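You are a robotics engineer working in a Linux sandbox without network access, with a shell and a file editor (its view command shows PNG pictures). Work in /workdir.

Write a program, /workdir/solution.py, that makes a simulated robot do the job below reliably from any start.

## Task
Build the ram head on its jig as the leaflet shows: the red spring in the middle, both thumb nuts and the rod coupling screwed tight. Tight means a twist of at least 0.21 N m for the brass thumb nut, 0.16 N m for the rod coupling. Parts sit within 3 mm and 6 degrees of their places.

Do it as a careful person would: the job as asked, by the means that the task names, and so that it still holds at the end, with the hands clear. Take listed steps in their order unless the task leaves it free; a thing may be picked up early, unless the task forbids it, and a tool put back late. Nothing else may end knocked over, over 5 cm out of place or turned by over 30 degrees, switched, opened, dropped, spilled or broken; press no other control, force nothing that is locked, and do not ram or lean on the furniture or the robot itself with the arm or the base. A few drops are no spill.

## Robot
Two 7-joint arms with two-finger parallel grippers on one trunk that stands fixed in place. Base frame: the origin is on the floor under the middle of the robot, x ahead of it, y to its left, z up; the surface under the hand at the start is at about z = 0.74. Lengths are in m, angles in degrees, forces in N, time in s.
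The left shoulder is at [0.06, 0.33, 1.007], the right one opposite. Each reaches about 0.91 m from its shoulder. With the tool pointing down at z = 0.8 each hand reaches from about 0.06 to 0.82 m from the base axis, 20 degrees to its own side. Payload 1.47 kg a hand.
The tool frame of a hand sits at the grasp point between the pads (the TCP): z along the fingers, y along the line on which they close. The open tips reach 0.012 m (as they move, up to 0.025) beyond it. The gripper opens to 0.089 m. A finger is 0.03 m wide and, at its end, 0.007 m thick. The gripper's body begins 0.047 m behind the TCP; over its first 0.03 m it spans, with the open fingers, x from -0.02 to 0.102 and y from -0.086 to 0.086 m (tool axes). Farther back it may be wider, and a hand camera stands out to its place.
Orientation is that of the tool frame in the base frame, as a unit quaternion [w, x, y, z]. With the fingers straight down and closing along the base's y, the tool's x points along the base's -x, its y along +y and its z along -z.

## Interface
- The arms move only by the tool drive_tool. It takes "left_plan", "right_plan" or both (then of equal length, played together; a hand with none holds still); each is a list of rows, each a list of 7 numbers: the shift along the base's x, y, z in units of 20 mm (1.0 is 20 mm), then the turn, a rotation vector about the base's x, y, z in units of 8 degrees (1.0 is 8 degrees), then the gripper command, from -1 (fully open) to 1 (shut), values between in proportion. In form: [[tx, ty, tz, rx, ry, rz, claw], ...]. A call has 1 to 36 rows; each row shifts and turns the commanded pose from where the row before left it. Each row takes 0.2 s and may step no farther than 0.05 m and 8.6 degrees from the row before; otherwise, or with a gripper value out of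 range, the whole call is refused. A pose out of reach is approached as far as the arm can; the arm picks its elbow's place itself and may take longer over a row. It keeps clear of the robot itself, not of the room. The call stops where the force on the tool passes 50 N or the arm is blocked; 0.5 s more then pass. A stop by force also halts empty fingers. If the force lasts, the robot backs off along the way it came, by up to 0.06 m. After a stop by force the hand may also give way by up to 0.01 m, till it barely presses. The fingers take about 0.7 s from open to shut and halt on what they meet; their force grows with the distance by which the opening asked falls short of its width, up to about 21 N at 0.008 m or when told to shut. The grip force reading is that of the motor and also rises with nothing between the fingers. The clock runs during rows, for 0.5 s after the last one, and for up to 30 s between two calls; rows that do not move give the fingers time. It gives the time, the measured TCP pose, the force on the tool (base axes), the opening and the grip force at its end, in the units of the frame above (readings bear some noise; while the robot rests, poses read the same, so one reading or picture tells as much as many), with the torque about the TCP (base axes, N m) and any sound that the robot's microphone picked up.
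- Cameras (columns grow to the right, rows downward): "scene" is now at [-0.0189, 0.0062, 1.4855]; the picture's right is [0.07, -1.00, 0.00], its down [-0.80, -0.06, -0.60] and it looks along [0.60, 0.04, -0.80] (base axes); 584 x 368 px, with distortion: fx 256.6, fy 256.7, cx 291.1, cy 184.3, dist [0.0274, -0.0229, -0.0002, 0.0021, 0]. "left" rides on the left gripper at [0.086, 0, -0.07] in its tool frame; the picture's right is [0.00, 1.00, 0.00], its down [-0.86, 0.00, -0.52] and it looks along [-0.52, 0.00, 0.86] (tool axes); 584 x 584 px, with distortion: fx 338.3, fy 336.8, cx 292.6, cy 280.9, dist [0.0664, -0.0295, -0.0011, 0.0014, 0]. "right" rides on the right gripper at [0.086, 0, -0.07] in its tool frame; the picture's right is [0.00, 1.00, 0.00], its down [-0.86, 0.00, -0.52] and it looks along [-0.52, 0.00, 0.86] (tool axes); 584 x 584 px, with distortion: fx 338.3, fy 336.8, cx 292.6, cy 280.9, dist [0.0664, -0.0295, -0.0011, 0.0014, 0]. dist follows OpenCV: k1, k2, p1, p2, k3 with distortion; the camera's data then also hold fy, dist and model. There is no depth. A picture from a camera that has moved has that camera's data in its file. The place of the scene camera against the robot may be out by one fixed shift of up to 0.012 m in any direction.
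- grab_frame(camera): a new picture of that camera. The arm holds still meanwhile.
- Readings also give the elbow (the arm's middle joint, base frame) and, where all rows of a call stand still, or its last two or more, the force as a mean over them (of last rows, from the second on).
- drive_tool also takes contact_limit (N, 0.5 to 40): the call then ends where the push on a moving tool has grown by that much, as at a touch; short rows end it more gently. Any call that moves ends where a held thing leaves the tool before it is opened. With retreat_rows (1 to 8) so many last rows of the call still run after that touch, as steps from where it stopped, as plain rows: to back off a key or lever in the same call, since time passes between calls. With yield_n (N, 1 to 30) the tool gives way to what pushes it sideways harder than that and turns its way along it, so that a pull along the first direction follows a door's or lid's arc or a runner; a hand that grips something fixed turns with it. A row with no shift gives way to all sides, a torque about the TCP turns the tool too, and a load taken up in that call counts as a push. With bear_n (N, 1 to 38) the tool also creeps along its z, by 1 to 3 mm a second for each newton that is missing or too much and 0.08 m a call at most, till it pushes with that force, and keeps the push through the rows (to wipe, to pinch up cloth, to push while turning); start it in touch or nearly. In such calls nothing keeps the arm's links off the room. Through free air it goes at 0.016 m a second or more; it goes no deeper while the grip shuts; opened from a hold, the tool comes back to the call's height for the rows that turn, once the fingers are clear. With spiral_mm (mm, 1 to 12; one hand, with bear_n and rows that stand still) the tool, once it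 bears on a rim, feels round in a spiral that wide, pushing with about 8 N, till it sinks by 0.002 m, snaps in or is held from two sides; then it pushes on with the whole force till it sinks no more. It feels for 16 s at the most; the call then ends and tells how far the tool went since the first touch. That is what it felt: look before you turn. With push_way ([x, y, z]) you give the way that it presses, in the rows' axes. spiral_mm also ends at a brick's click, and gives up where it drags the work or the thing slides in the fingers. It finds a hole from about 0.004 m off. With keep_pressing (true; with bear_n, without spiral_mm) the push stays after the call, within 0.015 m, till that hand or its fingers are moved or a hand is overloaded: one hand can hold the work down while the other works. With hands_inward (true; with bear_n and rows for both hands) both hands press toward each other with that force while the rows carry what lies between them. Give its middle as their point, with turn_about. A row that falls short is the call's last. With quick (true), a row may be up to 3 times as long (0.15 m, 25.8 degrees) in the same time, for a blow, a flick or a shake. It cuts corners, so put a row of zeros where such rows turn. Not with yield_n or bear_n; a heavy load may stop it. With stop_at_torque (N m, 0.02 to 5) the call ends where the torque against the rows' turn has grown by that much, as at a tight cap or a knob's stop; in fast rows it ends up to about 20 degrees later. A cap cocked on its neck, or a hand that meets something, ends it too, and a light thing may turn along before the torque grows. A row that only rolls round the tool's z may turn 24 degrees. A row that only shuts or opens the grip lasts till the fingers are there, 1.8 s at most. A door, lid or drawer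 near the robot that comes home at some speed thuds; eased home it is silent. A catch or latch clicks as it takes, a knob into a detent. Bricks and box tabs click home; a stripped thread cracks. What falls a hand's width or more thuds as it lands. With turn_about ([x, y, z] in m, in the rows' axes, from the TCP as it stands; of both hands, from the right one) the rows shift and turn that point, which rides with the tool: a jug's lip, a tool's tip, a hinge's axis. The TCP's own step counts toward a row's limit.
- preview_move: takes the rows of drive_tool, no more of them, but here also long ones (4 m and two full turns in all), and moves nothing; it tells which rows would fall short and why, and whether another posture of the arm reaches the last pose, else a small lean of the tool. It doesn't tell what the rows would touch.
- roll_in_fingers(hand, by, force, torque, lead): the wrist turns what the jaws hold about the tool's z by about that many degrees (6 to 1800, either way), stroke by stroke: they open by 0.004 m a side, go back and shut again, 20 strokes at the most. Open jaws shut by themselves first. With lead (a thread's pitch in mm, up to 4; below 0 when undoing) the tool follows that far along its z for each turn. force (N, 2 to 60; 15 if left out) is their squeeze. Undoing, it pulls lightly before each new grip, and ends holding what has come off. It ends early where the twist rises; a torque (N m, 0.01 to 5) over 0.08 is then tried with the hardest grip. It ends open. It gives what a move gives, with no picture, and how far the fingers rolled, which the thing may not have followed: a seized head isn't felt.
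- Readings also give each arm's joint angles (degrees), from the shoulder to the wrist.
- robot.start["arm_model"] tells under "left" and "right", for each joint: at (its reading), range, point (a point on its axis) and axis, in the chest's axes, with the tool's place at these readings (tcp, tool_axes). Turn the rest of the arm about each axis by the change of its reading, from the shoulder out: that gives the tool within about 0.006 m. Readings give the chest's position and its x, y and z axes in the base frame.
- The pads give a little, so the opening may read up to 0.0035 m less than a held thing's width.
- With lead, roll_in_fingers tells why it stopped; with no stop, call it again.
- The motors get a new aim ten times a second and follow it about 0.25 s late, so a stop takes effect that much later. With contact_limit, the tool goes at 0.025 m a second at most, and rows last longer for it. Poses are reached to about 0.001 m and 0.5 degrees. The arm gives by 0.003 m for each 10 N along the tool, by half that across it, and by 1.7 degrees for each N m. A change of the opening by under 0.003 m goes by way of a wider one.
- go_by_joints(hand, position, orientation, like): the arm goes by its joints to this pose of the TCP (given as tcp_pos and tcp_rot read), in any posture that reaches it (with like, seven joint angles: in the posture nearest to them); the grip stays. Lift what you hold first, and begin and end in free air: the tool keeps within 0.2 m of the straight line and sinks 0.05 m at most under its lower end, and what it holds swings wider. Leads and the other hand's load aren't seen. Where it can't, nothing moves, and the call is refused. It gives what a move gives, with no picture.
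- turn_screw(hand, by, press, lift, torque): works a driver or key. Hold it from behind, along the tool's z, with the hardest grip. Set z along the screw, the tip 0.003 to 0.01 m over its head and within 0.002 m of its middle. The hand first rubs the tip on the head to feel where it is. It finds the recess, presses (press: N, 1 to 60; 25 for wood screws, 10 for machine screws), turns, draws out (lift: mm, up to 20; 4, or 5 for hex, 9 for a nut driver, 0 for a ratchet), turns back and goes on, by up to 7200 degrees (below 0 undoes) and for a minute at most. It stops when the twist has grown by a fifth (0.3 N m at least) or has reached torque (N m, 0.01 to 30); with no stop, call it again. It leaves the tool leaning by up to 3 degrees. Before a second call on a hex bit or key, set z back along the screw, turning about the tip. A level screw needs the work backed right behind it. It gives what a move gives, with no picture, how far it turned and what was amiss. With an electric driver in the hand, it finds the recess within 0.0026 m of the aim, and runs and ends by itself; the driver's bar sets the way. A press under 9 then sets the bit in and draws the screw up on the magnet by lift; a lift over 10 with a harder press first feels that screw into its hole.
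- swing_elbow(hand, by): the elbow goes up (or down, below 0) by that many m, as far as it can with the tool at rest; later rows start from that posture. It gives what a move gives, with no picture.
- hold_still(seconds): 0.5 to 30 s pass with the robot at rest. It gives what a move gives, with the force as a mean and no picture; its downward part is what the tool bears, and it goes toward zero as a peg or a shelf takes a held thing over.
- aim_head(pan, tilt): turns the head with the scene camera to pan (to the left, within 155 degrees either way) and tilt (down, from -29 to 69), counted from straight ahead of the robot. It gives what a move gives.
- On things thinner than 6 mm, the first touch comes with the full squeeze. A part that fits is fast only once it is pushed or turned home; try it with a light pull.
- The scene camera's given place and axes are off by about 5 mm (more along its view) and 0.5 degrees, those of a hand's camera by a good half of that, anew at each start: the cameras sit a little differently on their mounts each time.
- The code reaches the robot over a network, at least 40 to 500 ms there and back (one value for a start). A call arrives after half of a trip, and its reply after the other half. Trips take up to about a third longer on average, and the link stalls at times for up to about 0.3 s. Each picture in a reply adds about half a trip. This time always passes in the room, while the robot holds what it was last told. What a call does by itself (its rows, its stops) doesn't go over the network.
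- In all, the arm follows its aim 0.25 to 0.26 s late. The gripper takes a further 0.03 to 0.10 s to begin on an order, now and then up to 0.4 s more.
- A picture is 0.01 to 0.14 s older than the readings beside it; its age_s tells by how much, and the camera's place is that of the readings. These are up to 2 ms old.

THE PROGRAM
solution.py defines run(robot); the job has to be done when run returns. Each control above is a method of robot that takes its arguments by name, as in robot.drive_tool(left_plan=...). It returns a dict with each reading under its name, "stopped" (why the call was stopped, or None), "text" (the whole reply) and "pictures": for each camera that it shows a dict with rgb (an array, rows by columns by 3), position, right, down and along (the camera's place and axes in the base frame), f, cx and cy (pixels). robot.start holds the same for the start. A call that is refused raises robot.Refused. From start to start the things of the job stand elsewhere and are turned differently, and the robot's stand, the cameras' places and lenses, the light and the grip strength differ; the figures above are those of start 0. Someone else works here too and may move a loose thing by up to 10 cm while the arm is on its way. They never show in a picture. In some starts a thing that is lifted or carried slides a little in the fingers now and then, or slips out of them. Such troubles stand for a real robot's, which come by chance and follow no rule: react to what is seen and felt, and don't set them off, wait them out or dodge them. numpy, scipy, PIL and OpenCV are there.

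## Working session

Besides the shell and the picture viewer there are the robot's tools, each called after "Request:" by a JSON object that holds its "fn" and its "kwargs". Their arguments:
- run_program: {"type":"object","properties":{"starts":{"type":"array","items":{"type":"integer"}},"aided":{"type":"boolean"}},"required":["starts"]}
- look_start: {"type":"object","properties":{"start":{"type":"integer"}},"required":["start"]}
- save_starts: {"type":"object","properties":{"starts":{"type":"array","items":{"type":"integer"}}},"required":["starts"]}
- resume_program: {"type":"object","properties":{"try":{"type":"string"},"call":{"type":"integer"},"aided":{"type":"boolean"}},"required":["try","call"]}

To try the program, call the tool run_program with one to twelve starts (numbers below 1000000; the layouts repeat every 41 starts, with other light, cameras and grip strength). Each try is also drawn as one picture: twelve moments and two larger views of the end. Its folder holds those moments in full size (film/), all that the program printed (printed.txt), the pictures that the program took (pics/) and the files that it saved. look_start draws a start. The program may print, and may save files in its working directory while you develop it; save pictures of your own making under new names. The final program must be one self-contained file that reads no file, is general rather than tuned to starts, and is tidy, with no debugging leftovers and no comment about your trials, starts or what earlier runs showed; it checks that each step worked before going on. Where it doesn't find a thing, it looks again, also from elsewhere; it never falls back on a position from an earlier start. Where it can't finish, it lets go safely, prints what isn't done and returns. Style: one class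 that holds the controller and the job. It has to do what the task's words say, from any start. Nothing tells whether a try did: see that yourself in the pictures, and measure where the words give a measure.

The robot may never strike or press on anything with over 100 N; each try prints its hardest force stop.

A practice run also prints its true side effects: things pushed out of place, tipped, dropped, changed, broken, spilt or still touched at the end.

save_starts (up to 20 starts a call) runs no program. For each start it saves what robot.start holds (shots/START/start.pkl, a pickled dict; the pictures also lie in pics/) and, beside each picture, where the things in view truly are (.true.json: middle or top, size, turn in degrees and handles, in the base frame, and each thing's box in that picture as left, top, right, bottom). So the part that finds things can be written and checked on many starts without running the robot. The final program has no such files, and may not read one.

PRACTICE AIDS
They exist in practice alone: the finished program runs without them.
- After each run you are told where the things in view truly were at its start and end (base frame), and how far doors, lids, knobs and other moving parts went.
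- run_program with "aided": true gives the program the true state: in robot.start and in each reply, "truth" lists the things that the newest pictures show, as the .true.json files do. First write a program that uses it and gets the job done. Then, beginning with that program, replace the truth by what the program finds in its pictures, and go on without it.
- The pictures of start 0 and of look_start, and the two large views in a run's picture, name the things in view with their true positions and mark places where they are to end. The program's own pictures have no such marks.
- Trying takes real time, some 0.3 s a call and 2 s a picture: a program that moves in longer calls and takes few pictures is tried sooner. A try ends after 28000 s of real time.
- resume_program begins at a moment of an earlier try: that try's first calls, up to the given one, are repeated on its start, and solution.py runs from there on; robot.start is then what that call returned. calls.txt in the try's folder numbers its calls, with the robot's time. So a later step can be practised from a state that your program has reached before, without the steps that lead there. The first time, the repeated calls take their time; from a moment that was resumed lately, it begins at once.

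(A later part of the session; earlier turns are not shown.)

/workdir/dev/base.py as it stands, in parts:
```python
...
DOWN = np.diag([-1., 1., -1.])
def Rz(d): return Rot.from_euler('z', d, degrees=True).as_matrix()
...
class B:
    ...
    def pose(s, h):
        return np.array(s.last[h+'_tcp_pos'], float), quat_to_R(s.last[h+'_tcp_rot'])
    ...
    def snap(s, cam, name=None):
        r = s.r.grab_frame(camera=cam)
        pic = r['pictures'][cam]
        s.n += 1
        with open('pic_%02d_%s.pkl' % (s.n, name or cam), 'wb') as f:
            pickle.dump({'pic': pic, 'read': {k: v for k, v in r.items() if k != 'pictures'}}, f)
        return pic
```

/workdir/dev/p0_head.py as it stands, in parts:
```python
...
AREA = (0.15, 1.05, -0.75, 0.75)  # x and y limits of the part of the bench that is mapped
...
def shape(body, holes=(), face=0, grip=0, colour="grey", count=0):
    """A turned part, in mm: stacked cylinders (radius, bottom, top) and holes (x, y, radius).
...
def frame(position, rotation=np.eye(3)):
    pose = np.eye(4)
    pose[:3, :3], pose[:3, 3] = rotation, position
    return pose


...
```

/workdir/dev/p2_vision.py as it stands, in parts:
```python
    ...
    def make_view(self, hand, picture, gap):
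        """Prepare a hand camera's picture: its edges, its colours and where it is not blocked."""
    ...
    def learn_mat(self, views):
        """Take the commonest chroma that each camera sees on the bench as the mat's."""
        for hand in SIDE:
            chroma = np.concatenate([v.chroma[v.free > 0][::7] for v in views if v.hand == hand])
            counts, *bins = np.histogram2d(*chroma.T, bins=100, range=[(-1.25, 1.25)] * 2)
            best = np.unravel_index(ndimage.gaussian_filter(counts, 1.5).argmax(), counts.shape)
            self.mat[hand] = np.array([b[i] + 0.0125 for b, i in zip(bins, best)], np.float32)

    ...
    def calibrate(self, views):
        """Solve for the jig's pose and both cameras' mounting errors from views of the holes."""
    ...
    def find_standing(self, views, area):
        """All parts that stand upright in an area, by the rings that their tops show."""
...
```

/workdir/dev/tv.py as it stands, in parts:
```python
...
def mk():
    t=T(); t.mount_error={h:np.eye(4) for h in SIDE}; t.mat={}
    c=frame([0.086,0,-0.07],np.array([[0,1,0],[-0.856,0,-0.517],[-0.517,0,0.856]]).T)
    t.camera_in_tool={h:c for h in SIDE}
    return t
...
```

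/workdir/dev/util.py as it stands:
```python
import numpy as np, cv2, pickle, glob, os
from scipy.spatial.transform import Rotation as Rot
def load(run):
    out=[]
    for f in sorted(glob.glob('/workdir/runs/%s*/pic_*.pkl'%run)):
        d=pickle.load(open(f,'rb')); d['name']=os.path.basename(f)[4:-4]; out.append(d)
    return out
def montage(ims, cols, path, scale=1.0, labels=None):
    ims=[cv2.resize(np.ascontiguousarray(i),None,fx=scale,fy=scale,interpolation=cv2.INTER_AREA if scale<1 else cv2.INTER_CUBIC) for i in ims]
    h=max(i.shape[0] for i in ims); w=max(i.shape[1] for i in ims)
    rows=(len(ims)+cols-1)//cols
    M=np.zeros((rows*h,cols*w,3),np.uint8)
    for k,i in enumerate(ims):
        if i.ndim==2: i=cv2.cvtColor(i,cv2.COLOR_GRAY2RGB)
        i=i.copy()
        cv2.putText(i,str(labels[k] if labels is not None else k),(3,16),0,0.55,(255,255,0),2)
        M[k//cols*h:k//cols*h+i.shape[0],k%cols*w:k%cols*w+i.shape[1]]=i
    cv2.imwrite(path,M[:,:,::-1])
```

View /workdir/pics/m.png

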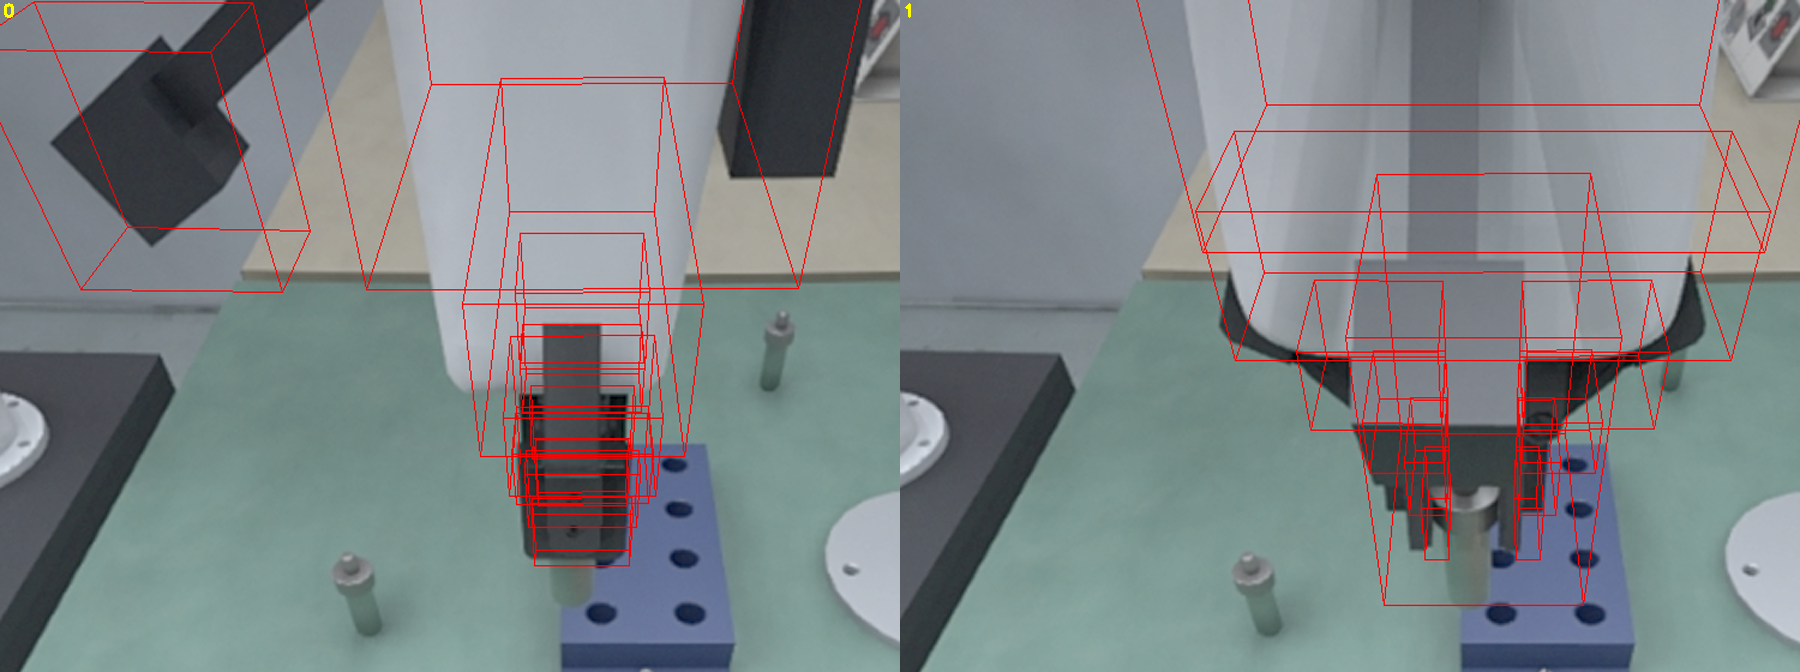

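```bash
cd /workdir && cut -c1-260 runs/005_start0/printed.txt | head -70; cat runs/005_start0/pics/0*_left.json | head -40; cat dev/meas.py | head -60
```

```text
left to [0.4498 0.3897 0.87  ] err [-0.3 -0.2 -0.8] ang [0.24 0.08 0.  ] [57.1, -14.0, -65.1, 140.6, -17.8, 47.0, -84.9] t 3.3
a t 3.3 [0.4495, 0.3895, 0.8692] [0.001, -0.707, 0.707, 0.002] F [-0.6, -0.2, 0.4] gap 0.0886 0.1 None
zero t 4.4 [0.4493, 0.3894, 0.8689] [0.001, -0.707, 0.707, 0.002] F [0.1, 0.4, 0.1] gap 0.0886 0.1 None
zero t 5.4 [0.4494, 0.3895, 0.869] [0.001, -0.707, 0.707, 0.002] F [0.3, 0.2, -0.2] gap 0.0886 0.1 None
zero t 6.4 [0.4493, 0.3895, 0.8689] [0.001, -0.707, 0.707, 0.002] F [-0.4, -0.6, -0.6] gap 0.0886 0.0 None
hold t 8.3 [0.4493, 0.3895, 0.8689] [0.001, -0.707, 0.707, 0.002] F [-0.5, 0.6, 0.6] gap 0.0886 0.0 None
left to [0.4498 0.3897 0.87  ] err [ 0.1 -0.2  0.2] ang [-0.32  0.    0.  ] [57.2, -14.3, -65.3, 140.4, -17.5, 47.1, -85.4] t 9.4
corr t 9.4 [0.4499, 0.3895, 0.8702] [0.002, 0.707, -0.707, 0.002] F [0.1, -0.2, 0.3] gap 0.0886 0.1 None
left to [0.4498 0.3897 0.87  ] err [ 0.2 -0.3  0.2] ang [ 0.32 -0.   -0.08] [57.0, -14.1, -64.9, 140.4, -17.9, 47.1, -84.9] t 10.5
corr t 10.5 [0.45, 0.3894, 0.8702] [0.002, -0.707, 0.708, 0.002] F [0.4, 0.1, 0.0] gap 0.0886 0.0 None
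left to [0.4498 0.3897 0.87  ] err [0.2 0.5 0.3] ang [-0.32  0.    0.  ] [57.1, -14.3, -65.4, 140.4, -17.4, 47.1, -85.5] t 11.6
corr t 11.6 [0.45, 0.3902, 0.8703] [-0.002, -0.707, 0.707, -0.002] F [0.6, 0.4, -0.3] gap 0.0886 0.1 None
+0.5mm t 12.6 [0.4513, 0.3904, 0.8702] [-0.002, -0.707, 0.707, -0.002] F [0.9, 0.9, 0.0] gap 0.0886 0.0 None
+0.5mm t 13.8 [0.4513, 0.3904, 0.8703] [-0.001, -0.707, 0.707, -0.001] F [-0.1, -0.2, -0.2] gap 0.0886 0.0 None
+0.5mm t 14.8 [0.4519, 0.3903, 0.8704] [-0.002, -0.707, 0.707, -0.002] F [0.4, -0.4, 0.2] gap 0.0886 0.2 None
+0.5mm t 15.9 [0.4518, 0.3904, 0.8704] [-0.001, -0.707, 0.707, -0.001] F [0.6, -0.1, -0.3] gap 0.0886 0.0 None
-0.5mm t 17.0 [0.4512, 0.3904, 0.8701] [-0.001, -0.707, 0.707, -0.001] F [0.6, -0.2, 0.4] gap 0.0886 0.0 None
-0.5mm t 18.1 [0.4512, 0.3902, 0.8702] [-0.001, -0.707, 0.707, -0.001] F [-0.2, -0.4, 0.7] gap 0.0886 0.0 None
-0.5mm t 19.1 [0.4512, 0.3902, 0.8702] [-0.001, -0.707, 0.707, -0.001] F [0.3, 0.3, -0.4] gap 0.0886 0.0 None
-0.5mm t 20.2 [0.45, 0.3911, 0.8703] [-0.001, -0.706, 0.708, -0.001] F [-0.2, -0.1, -0.5] gap 0.0886 0.1 None
g -0.5 t 21.6 [0.45, 0.3911, 0.8703] [-0.001, -0.707, 0.707, -0.001] F [-0.5, -0.2, 0.0] gap 0.067 0.0 None
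g 0.0 t 23.1 [0.45, 0.3911, 0.8703] [-0.001, -0.707, 0.707, -0.001] F [-0.2, -0.4, -0.4] gap 0.0447 0.1 None
g 0.5 t 24.4 [0.45, 0.3911, 0.8703] [-0.001, -0.707, 0.707, -0.001] F [1.0, 0.5, 0.1] gap 0.0221 0.1 None
g 1.0 t 25.6 [0.45, 0.3911, 0.8703] [-0.001, -0.707, 0.707, -0.001] F [-0.2, -0.2, 0.0] gap 0.0 17.4 None
g 0.2 t 27.1 [0.45, 0.3911, 0.8703] [-0.001, -0.707, 0.707, -0.001] F [-0.2, 1.3, -0.2] gap 0.0359 0.0 None
{'stopped': None, 'text': 'left hand would fall short: row 1, 2 (row 1: the arm is stretched; short by 0.176 m and 0.0 degrees; no clear posture reaches the last pose from here)', 'left hand would fall short': 'row 1, 2 (row 1: the arm is stretched; short by 0
{'stopped': None, 'text': 'every row is in reach', 'every row is in reach': '', 'truth': [{'name': 'ram punch', 'centre': [0.378, 0.167, 0.77], 'size': [0.022, 0.022, 0.06], 'yaw': 39.0, 'tilt': 0, 'foot_top_z': [0.74, 0.8]}, {'name': 'red spring', 'centre': [
{'stopped': None, 'text': 'every row is in reach', 'every row is in reach': '', 'truth': [{'name': 'ram punch', 'centre': [0.378, 0.167, 0.77], 'size': [0.022, 0.022, 0.06], 'yaw': 39.0, 'tilt': 0, 'foot_top_z': [0.74, 0.8]}, {'name': 'red spring', 'centre': [
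left to [0.4498 0.3897 0.84  ] err [ 0.9 -0.5  0.8] ang [-0.24  0.08 -0.16] [64.6, -7.6, -73.6, 142.3, -11.0, 40.5, -90.5] t 29.4
left to [0.4498 0.3897 0.7995] err [-1.3  0.9 -0.4] ang [ 0.32 -0.32  0.  ] [61.5, 10.1, -68.7, 144.4, 17.2, 32.6, -111.4] t 32.5
down t 32.5 [0.4485, 0.3906, 0.7991] [0.004, -0.707, 0.707, 0.0] F [-0.2, 0.4, 0.5] gap 0.0359 0.1 None
shut t 34.4 [0.4485, 0.3906, 0.7993] [0.004, -0.707, 0.707, 0.0] F [0.1, 0.5, 0.5] gap 0.0217 20.7 None
left to [0.4498 0.3897 0.95  ] err [-1.8  0.3 -0.3] ang [-0.16  0.16  0.  ] [50.7, -23.9, -54.3, 133.1, -21.4, 63.3, -81.1] t 36.9
up t 36.9 [0.448, 0.39, 0.9497] [-0.002, -0.707, 0.707, 0.0] F [-0.7, 0.4, -1.2] gap 0.0217 20.6 None
left to [0.5  0.05 0.95] err [ 1.8  0.2 -0.8] ang [-0.11  0.11  0.34] [78.2, 16.5, -50.8, 106.1, 14.3, 64.0, -157.6] t 40.9
right to [ 0.5  -0.12  1.  ] err [ 0.3 -1.1 -1.1] ang [-0.1   0.05 -0.07] [16.0, 4.0, -17.3, 127.2, 74.8, 78.5, -129.7] t 44.6
left to [0.5  0.05 0.95] err [-1.2 -0.2  0.1] ang [ 0.    0.   -0.32] [91.2, 23.0, -67.0, 106.1, 23.1, 66.3, -74.1] t 48.3
right to [ 0.4 -0.3  1. ] err [0.7 1.7 1. ] ang [ 0.41 -0.08 -0.16] [7.1, -26.3, -1.7, 136.5, -0.4, 69.7, -84.1] t 51.6
left to [ 0.6097 -0.0296  0.922 ] err [ 1.   1.5 -0.8] ang [-0.08 -0.08  0.16] [61.0, 50.5, -50.3, 64.9, 37.2, 79.7, -74.0] t 53.3
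left to [ 0.6097 -0.0296  0.862 ] err [-0.3 -1.1  1.2] ang [-0.   -0.16  0.16] [61.9, 52.9, -47.7, 70.5, 38.2, 72.3, -75.1] t 54.5
left to [ 0.6097 -0.0296  0.862 ] err [-0.7  0.6 -1.3] ang [ 0.16 -0.    0.08] [61.9, 52.9, -47.7, 70.8, 38.2, 72.0, -75.2] t 55.6
above t 55.6 [0.609, -0.029, 0.8607] [-0.001, 0.708, -0.707, -0.001] F [-0.1, 0.3, -1.3] gap 0.0217 20.9 None
stopped stopped in row 2 (left hand): the force on the tool changed by as much as was asked; the commanded pose now lies on the row's line, as far along as the tool got
left to [ 0.6097 -0.0296  0.802 ] err [ 0.6  0.6 15.3] ang [ 0.16 -0.    0.08] [61.9, 56.3, -46.7, 72.6, 40.8, 67.7, -76.6] t 59.1
in t 59.1 [0.6103, -0.029, 0.8173] [-0.001, 0.708, -0.707, -0.001] F [0.2, -0.1, 0.6] gap 0.0217 21.1 stopped in row 2 (left hand): the force on the tool changed by as much as was asked; the commanded pose now lies on the row's line, as far along as the tool g
t: 59.1
left_tcp_pos: [0.6103, -0.029, 0.8173]
left_tcp_rot: [-0.001, 0.708, -0.707, -0.001]
left_force: [0.2, -0.1, 0.6]
left_wrist_torque: [0.01, 0.02, 0.01]
left_finger_gap: 0.0217
left_finger_force: 21.1
left_joint angles: [61.9, 56.3, -46.7, 72.6, 40.8, 67.7, -76.6]
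left_elbow: [0.2161, 0.1134, 1.1407]
right_tcp_pos: [0.3995, -0.298, 1.0006]
right_tcp_rot: [-0.003, 0.708, 0.707, 0.001]
right_force: [0.5, 0.0, 0.0]
right_wrist_torque: [0.02, -0.02, -0.02]
right_finger_gap: 0.0891
right_finger_force: 0.0
right_joint angles: [7.1, -26.4, -1.6, 136.5, -0.4, 69.9, -84.0]
right_elbow: [-0.0226, -0.3409, 1.2916]
left joints allow a turn about the tool's z of: [120.0, -260.0]
chest position: [0.0, 0.0002, 1.007]
chest axes: [[1.0, 0.0, 0.0], [0.0, 1.0, 0.0], [0.0, 0.0, 1.0]]
head pan, tilt: [4.3, 53.2]
stopped in row 2 (left hand): the force on the tool changed by as much as was asked; the commanded pose now lies on the row's line, as far along as the tool got
open t 61.0 [0.6103, -0.03, 0.8172] [0.001, -0.705, 0.71, 0.001] F [-0.5, 0.3, -0.2] gap 0.031 0.0 None
left to [ 0.6097 -0.0296  0.882 ] err [-1.5 -0.4 -1. ] ang [-0.24  0.08  0.16] [61.4, 51.4, -47.5, 69.4, 37.0, 74.2, -74.4] t 62.4
{"position": [0.2989, 0.2565, 1.1709], "right": [-0.001, 1.0, 0.0003], "down": [0.8556, 0.0008, 0.5175], "along": [0.5175, 0.0007, -0.8556], "f": 338.3, "cx": 292.6, "cy": 280.9, "fy": 336.8, "dist": [0.0664, -0.0295, -0.0011, 0.0014, 0], "model": "radial", "age_s": 0.052}{"position": [0.4509, 0.3032, 0.9118], "right": [-1.0, 0.0007, 0.0005], "down": [0.0008, 0.8581, 0.5135], "along": [-0.0001, 0.5135, -0.8581], "f": 338.3, "cx": 292.6, "cy": 280.9, "fy": 336.8, "dist": [0.0664, -0.0295, -0.0011, 0.0014, 0], "model": "radial", "age_s": 0.05}{"position": [0.4485, 0.3037, 0.8694], "right": [-1.0, 0.0005, -0.0059], "down": [-0.0027, 0.8535, 0.5211], "along": [0.0053, 0.5211, -0.8535], "f": 338.3, "cx": 292.6, "cy": 280.9, "fy": 336.8, "dist": [0.0664, -0.0295, -0.0011, 0.0014, 0], "model": "radial", "age_s": 0.023}{"position": [0.4486, 0.3037, 0.8696], "right":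 [-1.0, 0.0005, -0.0059], "down": [-0.0027, 0.8535, 0.5211], "along": [0.0052, 0.5211, -0.8535], "f": 338.3, "cx": 292.6, "cy": 280.9, "fy": 336.8, "dist": [0.0664, -0.0295, -0.0011, 0.0014, 0], "model": "radial", "age_s": 0.025}{"position": [0.4489, 0.3035, 1.0206], "right": [-1.0, 0.0007, 0.003], "down": [0.0021, 0.8579, 0.5138], "along": [-0.0022, 0.5138, -0.8579], "f": 338.3, "cx": 292.6, "cy": 280.9, "fy": 336.8, "dist": [0.0664, -0.0295, -0.0011, 0.0014, 0], "model": "radial", "age_s": 0.049}{"position": [0.6095, -0.1156, 0.9313], "right": [-1.0, -0.0014, -0.0001], "down": [-0.0012, 0.8552, 0.5183], "along": [-0.0006, 0.5183, -0.8552], "f": 338.3, "cx": 292.6, "cy": 280.9, "fy": 336.8, "dist": [0.0664, -0.0295, -0.0011, 0.0014, 0], "model": "radial", "age_s": 0.045}{"position": [0.6109, -0.1157, 0.8876], "right": [-1.0, -0.002, 0.0], "down": [-0.0017, 0.8552, 0.5182], "along": [-0.0011, 0.5182, -0.8552], "f": 338.3, "cx": 292.6, "cy": 280.9, "fy": 336.8, "dist": [0.0664, -0.0295, -0.0011, 0.0014, 0], "model": "radial", "age_s": 0.024}{"position": [0.6091, -0.1164, 0.9516], "right": [-1.0, -0.0023, 0.0038], "down": [-0.0001, 0.8573, 0.5147], "along": [-0.0044, 0.5147, -0.8573], "f": 338.3, "cx": 292.6, "cy": 280.9, "fy": 336.8, "dist": [0.0664, -0.0295, -0.0011, 0.0014, 0], "model": "radial", "age_s": 0.047}import sys, json; sys.path.insert(0,'/workdir/dev')
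from util import *; from vis0 import *
np.set_printoptions(suppress=True,precision=4,linewidth=170)
x=np.load('/workdir/dev/ba1.npy')
D=load('004')[:34]+load('003')[:9]
cams=[Cam(d['pic'],x[:6] if 'right' in d['name'] else x[7:13]) for d in D]
def mv(name,p,r,views,span=0.002,sign=0):
    p=np.array(p,float)
    for it in range(4):
        E=[]
        for k in views:
            c=cams[k]
            P,g=circ_edges(c,p,r,span*(1 if it<2 else 0.5),sign); E.append((c,c.ray(c.proj(P))))
        def res(v):
            out=[]
            for c,d in E:
                Q=c.p+d*((v[2]-c.p[2])/d[:,2:3]); out.append((np.hypot(Q[:,0]-v[0],Q[:,1]-v[1])-v[3])*1000)
            return np.concatenate(out)
        s=least_squares(res,[*p,r],loss='cauchy',f_scale=0.3,x_scale=1e-3); p=s.x[:3]; r=s.x[3]
    print(name,p,'r=%.2f'%(r*1000),'h=%.1f'%((p[2]-0.74)*1000),'med %.2f'%np.median(abs(s.fun)))
    return p,r
def side(k,p,half=0.04,res=0.0002):
    # vertical plane through the axis, facing the camera
    c=cams[k]; d=np.array(p[:2])-c.p[:2]; d/=np.linalg.norm(d); t=np.array([d[1],-d[0],0])
    a=np.arange(-half/2,half/2,res); z=np.arange(p[2]+half,p[2]-half,-res)
    P=np.array([p[0],p[1],0])+a[None,:,None]*t+z[:,None,None]*np.array([0,0,1.])
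    uv=c.proj(P).astype(np.float32)
    im=cv2.remap(c.pic['rgb'],uv[...,0],uv[...,1],cv2.INTER_CUBIC)
    im=np.clip((im/255.)**0.7*300,0,255).astype(np.uint8)
    for i,zz in enumerate(z):
        h=round((zz-0.74)*1e4)
        if h%100==0: im[i,:14]=(255,0,0); cv2.putText(im,str(h//10),(16,i+4),0,0.35,(255,255,0),1)
    for j,aa in enumerate(a):
        if round(aa*1e4)%50==0: im[-8:,j]=(255,0,0)
    return im
if __name__=='__main__':
    mv('punch head',[0.45,0.39,0.79],0.011,[29,30,31,32])
    mv('punch pin',[0.45,0.39,0.80],0.004,[29,30,31],0.0015)
    mv('spring',[0.5611,-0.2728,0.765],0.0095,[10,11,12,13,40,41],0.0015)
    p=cams[13].onz([234,166],0.752)[0]
    mv('nut',p,0.013,[10,11,12,13,40,41]); mv('nut hole',p,0.004,[10,11,12,13,40,41],sign=1)
    p2=cams[13].onz([372,206],0.776)[0]
    mv('sleeve',p2,0.008,[10,11,12,13,40,41]); mv('sleeve hole',p2,0.0045,[10,11,12,13,40,41],0.0015,sign=1)
    p3=cams[14].onz([368,206],0.772)[0]
    p3,_=mv('coupling top',p3,0.010,[10,11,14,40,41],0.003)
    mv('coupling sh',[*p3[:2],0.76],0.013,[10,11,14,40,41],0.002)
    mv('plate',[0.732,0.213,0.746],0.076,[25,26,27,28],0.003,-1)
    mv('plate h1',[0.794,0.213,0.746],0.0047,[25,26,27,28],0.002,1)
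    mv('plate h2',[0.670,0.212,0.746],0.0047,[25,26,27,28],0.002,1)
    mv('boss',[0.732,0.213,0.768],0.013,[25,26,27,28],0.002)
    mv('guide',[0.6097,-0.0297,0.792],0.076,[0,1,2,3,4,5,6,7],0.003)
    mv('stud R',[0.6097,-0.092,0.845],0.004,[2,4,5,6,39],0.003)
    mv('stud L',[0.6097,0.0325,0.845],0.004,[2,3,5,6,7,39],0.003)
    ims=[side(9,[0.488,-0.004,0.77]),side(32,[0.45,0.39,0.77]),side(9,[0.6097,-0.092,0.825]),side(9,[0.6097,0.0325,0.825]),side(41,[*p3[:2],0.76]),side(41,[*p[:2],0.76]),side(41,[*p2[:2],0.76]),side(39,[0.732,0.213,0.76])]
    montage(ims,8,'/workdir/pics/m1.png',1.0)
```

```bash
cd /workdir && python3 dev/meas.py; python3 -c "
import json
for t in json.load(open('shots/0/pics/000_scene.true.json'))['things']: print(t['name'],t['centre'],t['yaw'])
"; cat > dev/t0.py <<'EOF'
import sys; sys.path.insert(0,'/workdir/dev')
from tv import *
t=mk(); D=load('004')[:34]+load('003')[:9]
x=np.load('/workdir/dev/ba1.npy')
V=[t.make_view('right' if 'right' in d['name'] else 'left',d['pic'],0.089) for d in D if d['pic']['rgb'].shape[0]==584]
t.learn_mat(V); t.jig=frame([0.6096,-0.0296,0.74]); print(t.calibrate(V), t.jig)
for f in sorted(t.find_standing(V,AREA),key=lambda f:-f.score):
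    if f.score>0.25: print(f.kind,f.pose[:3,3],round(f.score,2),f.n,np.degrees(np.arctan2(f.pose[1,0],f.pose[0,0])))
EOF
time python3 dev/t0.py
```

```text
punch head [0.4496 0.3895 0.7897] r=10.71 h=49.7 med 0.26
punch pin [0.4496 0.3894 0.8002] r=2.88 h=60.2 med 0.31
spring [ 0.5612 -0.2727  0.766 ] r=9.84 h=26.0 med 0.11
nut [ 0.6449 -0.269   0.7569] r=12.98 h=16.9 med 0.12
nut hole [ 0.645  -0.269   0.7573] r=4.90 h=17.3 med 0.12
sleeve [ 0.6212 -0.3472  0.7766] r=8.70 h=36.6 med 0.22
sleeve hole [ 0.621  -0.347   0.7766] r=4.70 h=36.6 med 0.26
coupling top [ 0.7398 -0.3836  0.7749] r=10.76 h=34.9 med 0.21
coupling sh [ 0.7403 -0.384   0.7588] r=14.94 h=18.8 med 0.19
plate [0.7322 0.2126 0.7479] r=75.79 h=7.9 med 0.28
plate h1 [0.7939 0.213  0.7477] r=4.98 h=7.7 med 0.24
plate h2 [0.6702 0.2121 0.7482] r=5.30 h=8.2 med 0.22
boss [0.7321 0.2123 0.7696] r=13.24 h=29.6 med 0.16
guide [ 0.6094 -0.0295  0.7931] r=75.48 h=53.1 med 0.31
stud R [ 0.6093 -0.0913  0.8501] r=3.05 h=110.1 med 0.21
stud L [0.6095 0.0322 0.8499] r=3.02 h=109.9 med 0.27
ram punch [0.378, 0.167, 0.77] 39.0
red spring [0.48, -0.247, 0.752] -73.0
ram punch [0.76, 0.34, 0.77] -134.0
yellow spring [0.419, -0.339, 0.752] -77.0
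ram punch [0.35, 0.078, 0.77] -73.0
yellow spring [0.62, -0.168, 0.752] -89.0
ram punch [0.573, -0.152, 0.77] -156.0
yellow spring [0.501, -0.153, 0.752] -85.0
ram punch [0.45, 0.39, 0.77] -47.0
yellow spring [0.492, -0.323, 0.752] -111.0
ram punch [0.488, -0.004, 0.77] 3.0
yellow spring [0.489, -0.098, 0.752] -97.0
ram punch [0.65, 0.424, 0.77] -135.0
yellow spring [0.562, -0.273, 0.752] 54.0
ram back plate [0.732, 0.213, 0.76] -179.0
spacer sleeve [0.553, -0.44, 0.758] -83.0
True [[ 1.      0.0009  0.      0.6096]
 [-0.0009  1.      0.     -0.0298]
 [ 0.      0.      1.      0.7403]
 [ 0.      0.      0.      1.    ]]
yellow spring [ 0.4919 -0.3224  0.7419] 0.83 4 0.0
red spring [ 0.4794 -0.2472  0.7413] 0.82 4 0.0
yellow spring [ 0.488  -0.0974  0.7408] 0.81 4 0.0
yellow spring [ 0.5611 -0.2729  0.7413] 0.8 4 0.0
yellow spring [ 0.6191 -0.168   0.741 ] 0.77 4 0.0
yellow spring [ 0.5    -0.1528  0.7411] 0.75 4 0.0
sleeve [ 0.5525 -0.4393  0.7413] 0.7 4 0.0
sleeve [ 0.6213 -0.3473  0.7407] 0.67 4 0.0
back plate [0.7321 0.2126 0.7413] 0.67 4 90.46893395651088
yellow spring [ 0.4184 -0.339   0.7409] 0.66 3 0.0
thumb nut [ 0.645  -0.2691  0.7412] 0.65 4 0.0
thumb nut [ 0.751  -0.2053  0.741 ] 0.56 4 0.0
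coupling [ 0.7405 -0.3841  0.741 ] 0.51 4 0.0
punch [ 0.573  -0.1521  0.7411] 0.5 4 0.0
punch [0.7607 0.3407 0.7406] 0.44 4 0.0
punch [ 0.4885 -0.0035  0.7402] 0.44 4 0.0
punch [0.4497 0.3899 0.7409] 0.43 4 0.0
coupling [0.7345 0.2123 0.7402] 0.27 4 0.0
real	0m59.690s
user	0m46.915s
sys	0m13.860s
```

```bash
cd /workdir && cat > dev/ex5.py <<'EOF'
J = np.array([0.6096, -0.0297, 0.74])
class M(B):
    def __init__(s, robot):
        B.__init__(s, robot); s.f = open('log.txt', 'w')
    def log(s, *a):
        print(*a, file=s.f, flush=True)
    def st(s, h, tag, p=None):
        r = s.last; q, Q = s.pose(h)
        s.log(tag, 't', r['t'], q, '' if p is None else 'err %s' % np.round((q - p) * 1000, 1), 'lean', np.round(np.degrees(Q[:2, 2]), 1), 'F', r[h+'_force'], 'T', r[h+'_wrist_torque'], 'gap', r[h+'_finger_gap'], r[h+'_finger_force'], r['stopped'])
    def yaw(s, h):
        q, Q = s.pose(h); sd = 1 if h == 'left' else -1
        az = np.degrees(np.arctan2(q[1] - sd * 0.33, q[0] - 0.06))
        y = np.degrees(np.arctan2(-Q[0, 1], Q[1, 1])); want = az + sd * (s.last[h + '_joint angles'][6] + 180)
        return y + 360 * round((want - y) / 360)
    def go(s, h, p, yaw, gap=None):
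        if gap is not None: s.grip[h] = 1 - 2 * gap / 0.089
        p0, _ = s.pose(h); y0 = s.yaw(h)
        n = int(np.ceil(max(np.linalg.norm(np.array(p) - p0) / 0.04, abs(yaw - y0) / 8.0, 1)))
        rows = []; pp, RR = s.pose(h)
        for i in range(1, n + 1):
            k = i / n
            q = p0 + k * (np.array(p) - p0); Q = Rz(y0 + k * (yaw - y0)) @ DOWN
            rows += s.rows(h, q, Q, step=0.05, ang=8.55, p0=pp, R0=RR); pp, RR = q, Q
        s.drive(h, rows)
    def drive(s, h, rows, **kw):
        for i in range(0, len(rows), 36):
            s.last = s.r.drive_tool(**{h+'_plan': rows[i:i+36]}, **kw)
            if s.last['stopped']: break
    def to(s, h, p, step=0.02, **kw):
        s.drive(h, s.rows(h, p, None, step), **kw)
    def claw(s, h, gap):
        s.grip[h] = 1 - 2 * gap / 0.089; s.drive(h, [[0, 0, 0, 0, 0, 0, s.grip[h]]])
    def pick(s, h, xy, tipz, width, yaw, off=0.0):
        p = np.array([*xy, 0.74 + tipz + 0.025]) + Rz(yaw) @ DOWN @ [off, 0, 0]
        s.go(h, [p[0], p[1], 0.93], yaw, width + 0.014); s.go(h, p + [0, 0, 0.055], yaw); s.to(h, p + [0, 0, 0.035]); s.st(h, ' pre', p + [0, 0, 0.035])
        s.to(h, p, contact_limit=6); s.st(h, ' down', p)
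        s.claw(h, 0.0); s.st(h, ' shut', p)
        q, Q = s.pose(h); inh = Q.T @ (np.array([*xy, 0.74]) - q); inh[1] = 0
        s.to(h, [p[0], p[1], 0.93], step=0.03); s.st(h, ' up')
        return inh
    def put(s, h, inh, target, entry, yaw, width, tag, release=True, lim=4):
        # target: where the part's foot ends; entry: height of the foot when it meets the rim
        def tcp(z):
            return np.array([target[0], target[1], z]) - s.pose(h)[1] @ inh
        s.go(h, [target[0], target[1], 0.93], yaw)
        s.go(h, tcp(entry + 0.022), yaw); s.st(h, tag + ' a', tcp(entry + 0.022))
        for dz in (0.011, 0.003):
            s.to(h, tcp(entry + dz)); s.st(h, tag + ' b', tcp(entry + dz))
        s.to(h, tcp(target[2] - 0.001), contact_limit=lim); s.st(h, tag + ' in', tcp(target[2]))
        if release and s.pose(h)[0][2] - tcp(target[2])[2] > 0.004:
            s.drive(h, [[0, 0, 0, 0, 0, 0, 1.0]] * 3, bear_n=8, spiral_mm=4); s.st(h, tag + ' spiral', tcp(target[2])); s.log(s.last['text'][-500:])
        if release:
            s.claw(h, width + 0.005); s.st(h, tag + ' open')
            s.to(h, s.pose(h)[0] + [0, 0, 0.06]); s.to(h, [*s.pose(h)[0][:2], 0.93])
    def roll(s, h, **kw):
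        s.last = s.r.roll_in_fingers(hand=h, **kw); s.st(h, 'roll %s' % kw)
        s.log([l for l in s.last['text'].split('\n') if not l.startswith(('left_', 'right_', 'chest', 'head', 't:'))], [k for k in s.last if not k.startswith(('left_', 'right_'))])
def run(robot):
    np.set_printoptions(suppress=True, precision=4)
    b = M(robot)
    holes = [J + [0.0415 * np.cos(a), 0.0415 * np.sin(a), 0] for a in np.radians(np.arange(0, 360, 60))]
    holes = [J] + holes
    b.go('right', [0.33, -0.45, 1.05], -90)
    P = [(0.488, -0.004), (0.378, 0.167), (0.35, 0.078), (0.45, 0.39), (0.65, 0.424), (0.76, 0.34), (0.573, -0.152)]
    for i, (xy, t) in enumerate(zip(P, holes)):
        h, sd = ('left', 1) if i < 6 else ('right', -1)
        if i == 6: b.go('left', [0.33, 0.45, 1.05], 90)
        inh = b.pick(h, xy, 0.0405, 0.022, sd * 90)
        b.put(h, inh, t + [0, 0, 0.013], 0.792, sd * 90, 0.022, 'punch%d' % i)
    h = 'right'; b.snap(h)
    S = [(0.48, -0.247), (0.419, -0.339), (0.62, -0.168), (0.501, -0.153), (0.492, -0.323), (0.489, -0.098), (0.562, -0.273)]
    for i, (xy, t) in enumerate(zip(S, holes)):
        inh = b.pick(h, xy, 0.010, 0.0196, -90)
        b.put(h, inh, t + [0, 0, 0.062], 0.813, -90, 0.0196, 'spring%d' % i)
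    b.snap(h)
    for xy, sy in (((0.5527, -0.4395), 1), ((0.6213, -0.3473), -1)):
        inh = b.pick(h, xy, 0.020, 0.0176, -90, off=-sy * 0.005)
        b.put(h, inh, J + [0, sy * 0.062, 0.052], 0.8495, -90, 0.0176, 'sleeve')
    b.snap(h); b.go('right', [0.33, -0.45, 1.05], -90)
    h = 'left'
    inh = b.pick(h, (0.7321, 0.2126), 0.010, 0.0276, 180.4); b.snap(h)
    b.put(h, inh, J + [0, 0, 0.088], 0.8495, 90, 0.0276, 'plate', lim=5); b.snap(h)
    b.go('left', [0.33, 0.45, 1.05], 90)
    h = 'right'
    for xy, t, w, tip in (((0.645, -0.2691), J + [0, -0.062, 0.1095], 0.0266, 0.004), ((0.751, -0.2053), J + [0, 0.062, 0.1095], 0.0266, 0.004), ((0.7405, -0.3841), J + [0, 0, 0.129], 0.03, 0.004)):
        inh = b.pick(h, xy, tip, w, -150)
        b.put(h, inh, t - [0, 0, 0.006], t[2], -150, w, 'nut', release=False); b.snap(h)
        for k in range(5):
            b.roll(h, by=1440, lead=1.25, torque=0.28)
            if b.last['stopped'] or 'twist' in b.last['text']: break
        b.snap(h)
        b.grip[h] = 1 - 2 * (w + 0.01) / 0.089
        b.to(h, b.pose(h)[0] + [0, 0, 0.05]); b.snap(h); b.to(h, [*b.pose(h)[0][:2], 0.93])
EOF
cat dev/base.py dev/ex5.py > solution.py
```

```text
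(no output)
```

Request:
{"fn": "run_program", "kwargs": {"starts": [0], "aided": true}}

```text
start 0: the program ran to its end; ended at 1157 s after 307 calls; force stops 0; side effects: none; picture: runs/007_start0/film.png
truly, at the start (base frame, m): ram punch middle [0.378, 0.167, 0.77], turned 39.0 degrees; red spring middle [0.48, -0.247, 0.752], turned -73.0 degrees; ram punch middle [0.76, 0.34, 0.77], turned -134.0 degrees; yellow spring middle [0.419, -0.339, 0.752], turned -77.0 degrees; ram punch middle [0.35, 0.078, 0.77], turned -73.0 degrees; yellow spring middle [0.62, -0.168, 0.752], turned -89.0 degrees; ram punch middle [0.573, -0.152, 0.77], turned -156.0 degrees; yellow spring middle [0.501, -0.153, 0.752], turned -85.0 degrees; ram punch middle [0.45, 0.39, 0.77], turned -47.0 degrees; yellow spring middle [0.492, -0.323, 0.752], turned -111.0 degrees; ram punch middle [0.488, -0.004, 0.77], turned 3.0 degrees; yellow spring middle [0.489, -0.098, 0.752], turned -97.0 degrees; ram punch middle [0.65, 0.424, 0.77], turned -135.0 degrees; yellow spring middle [0.562, -0.273, 0.752], turned 54.0 degrees; ram back plate middle [0.732, 0.213, 0.76], turned -179.0 degrees; spacer sleeve middle [0.553, -0.44, 0.758], turned -83.0 degrees
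truly, at the end (base frame, m): ram back plate middle [0.609, -0.03, 0.848], turned 90.0 degrees; spacer sleeve middle [0.61, -0.092, 0.81], turned -93.0 degrees; brass thumb nut middle [0.61, 0.032, 0.843], turned 104.0 degrees; brass thumb nut middle [0.61, -0.092, 0.843], turned -131.0 degrees; rod coupling middle [0.609, -0.03, 0.874], turned -56.0 degrees; ram head leaflet middle [0.924, -0.05, 0.873], turned -90.0 degrees
```

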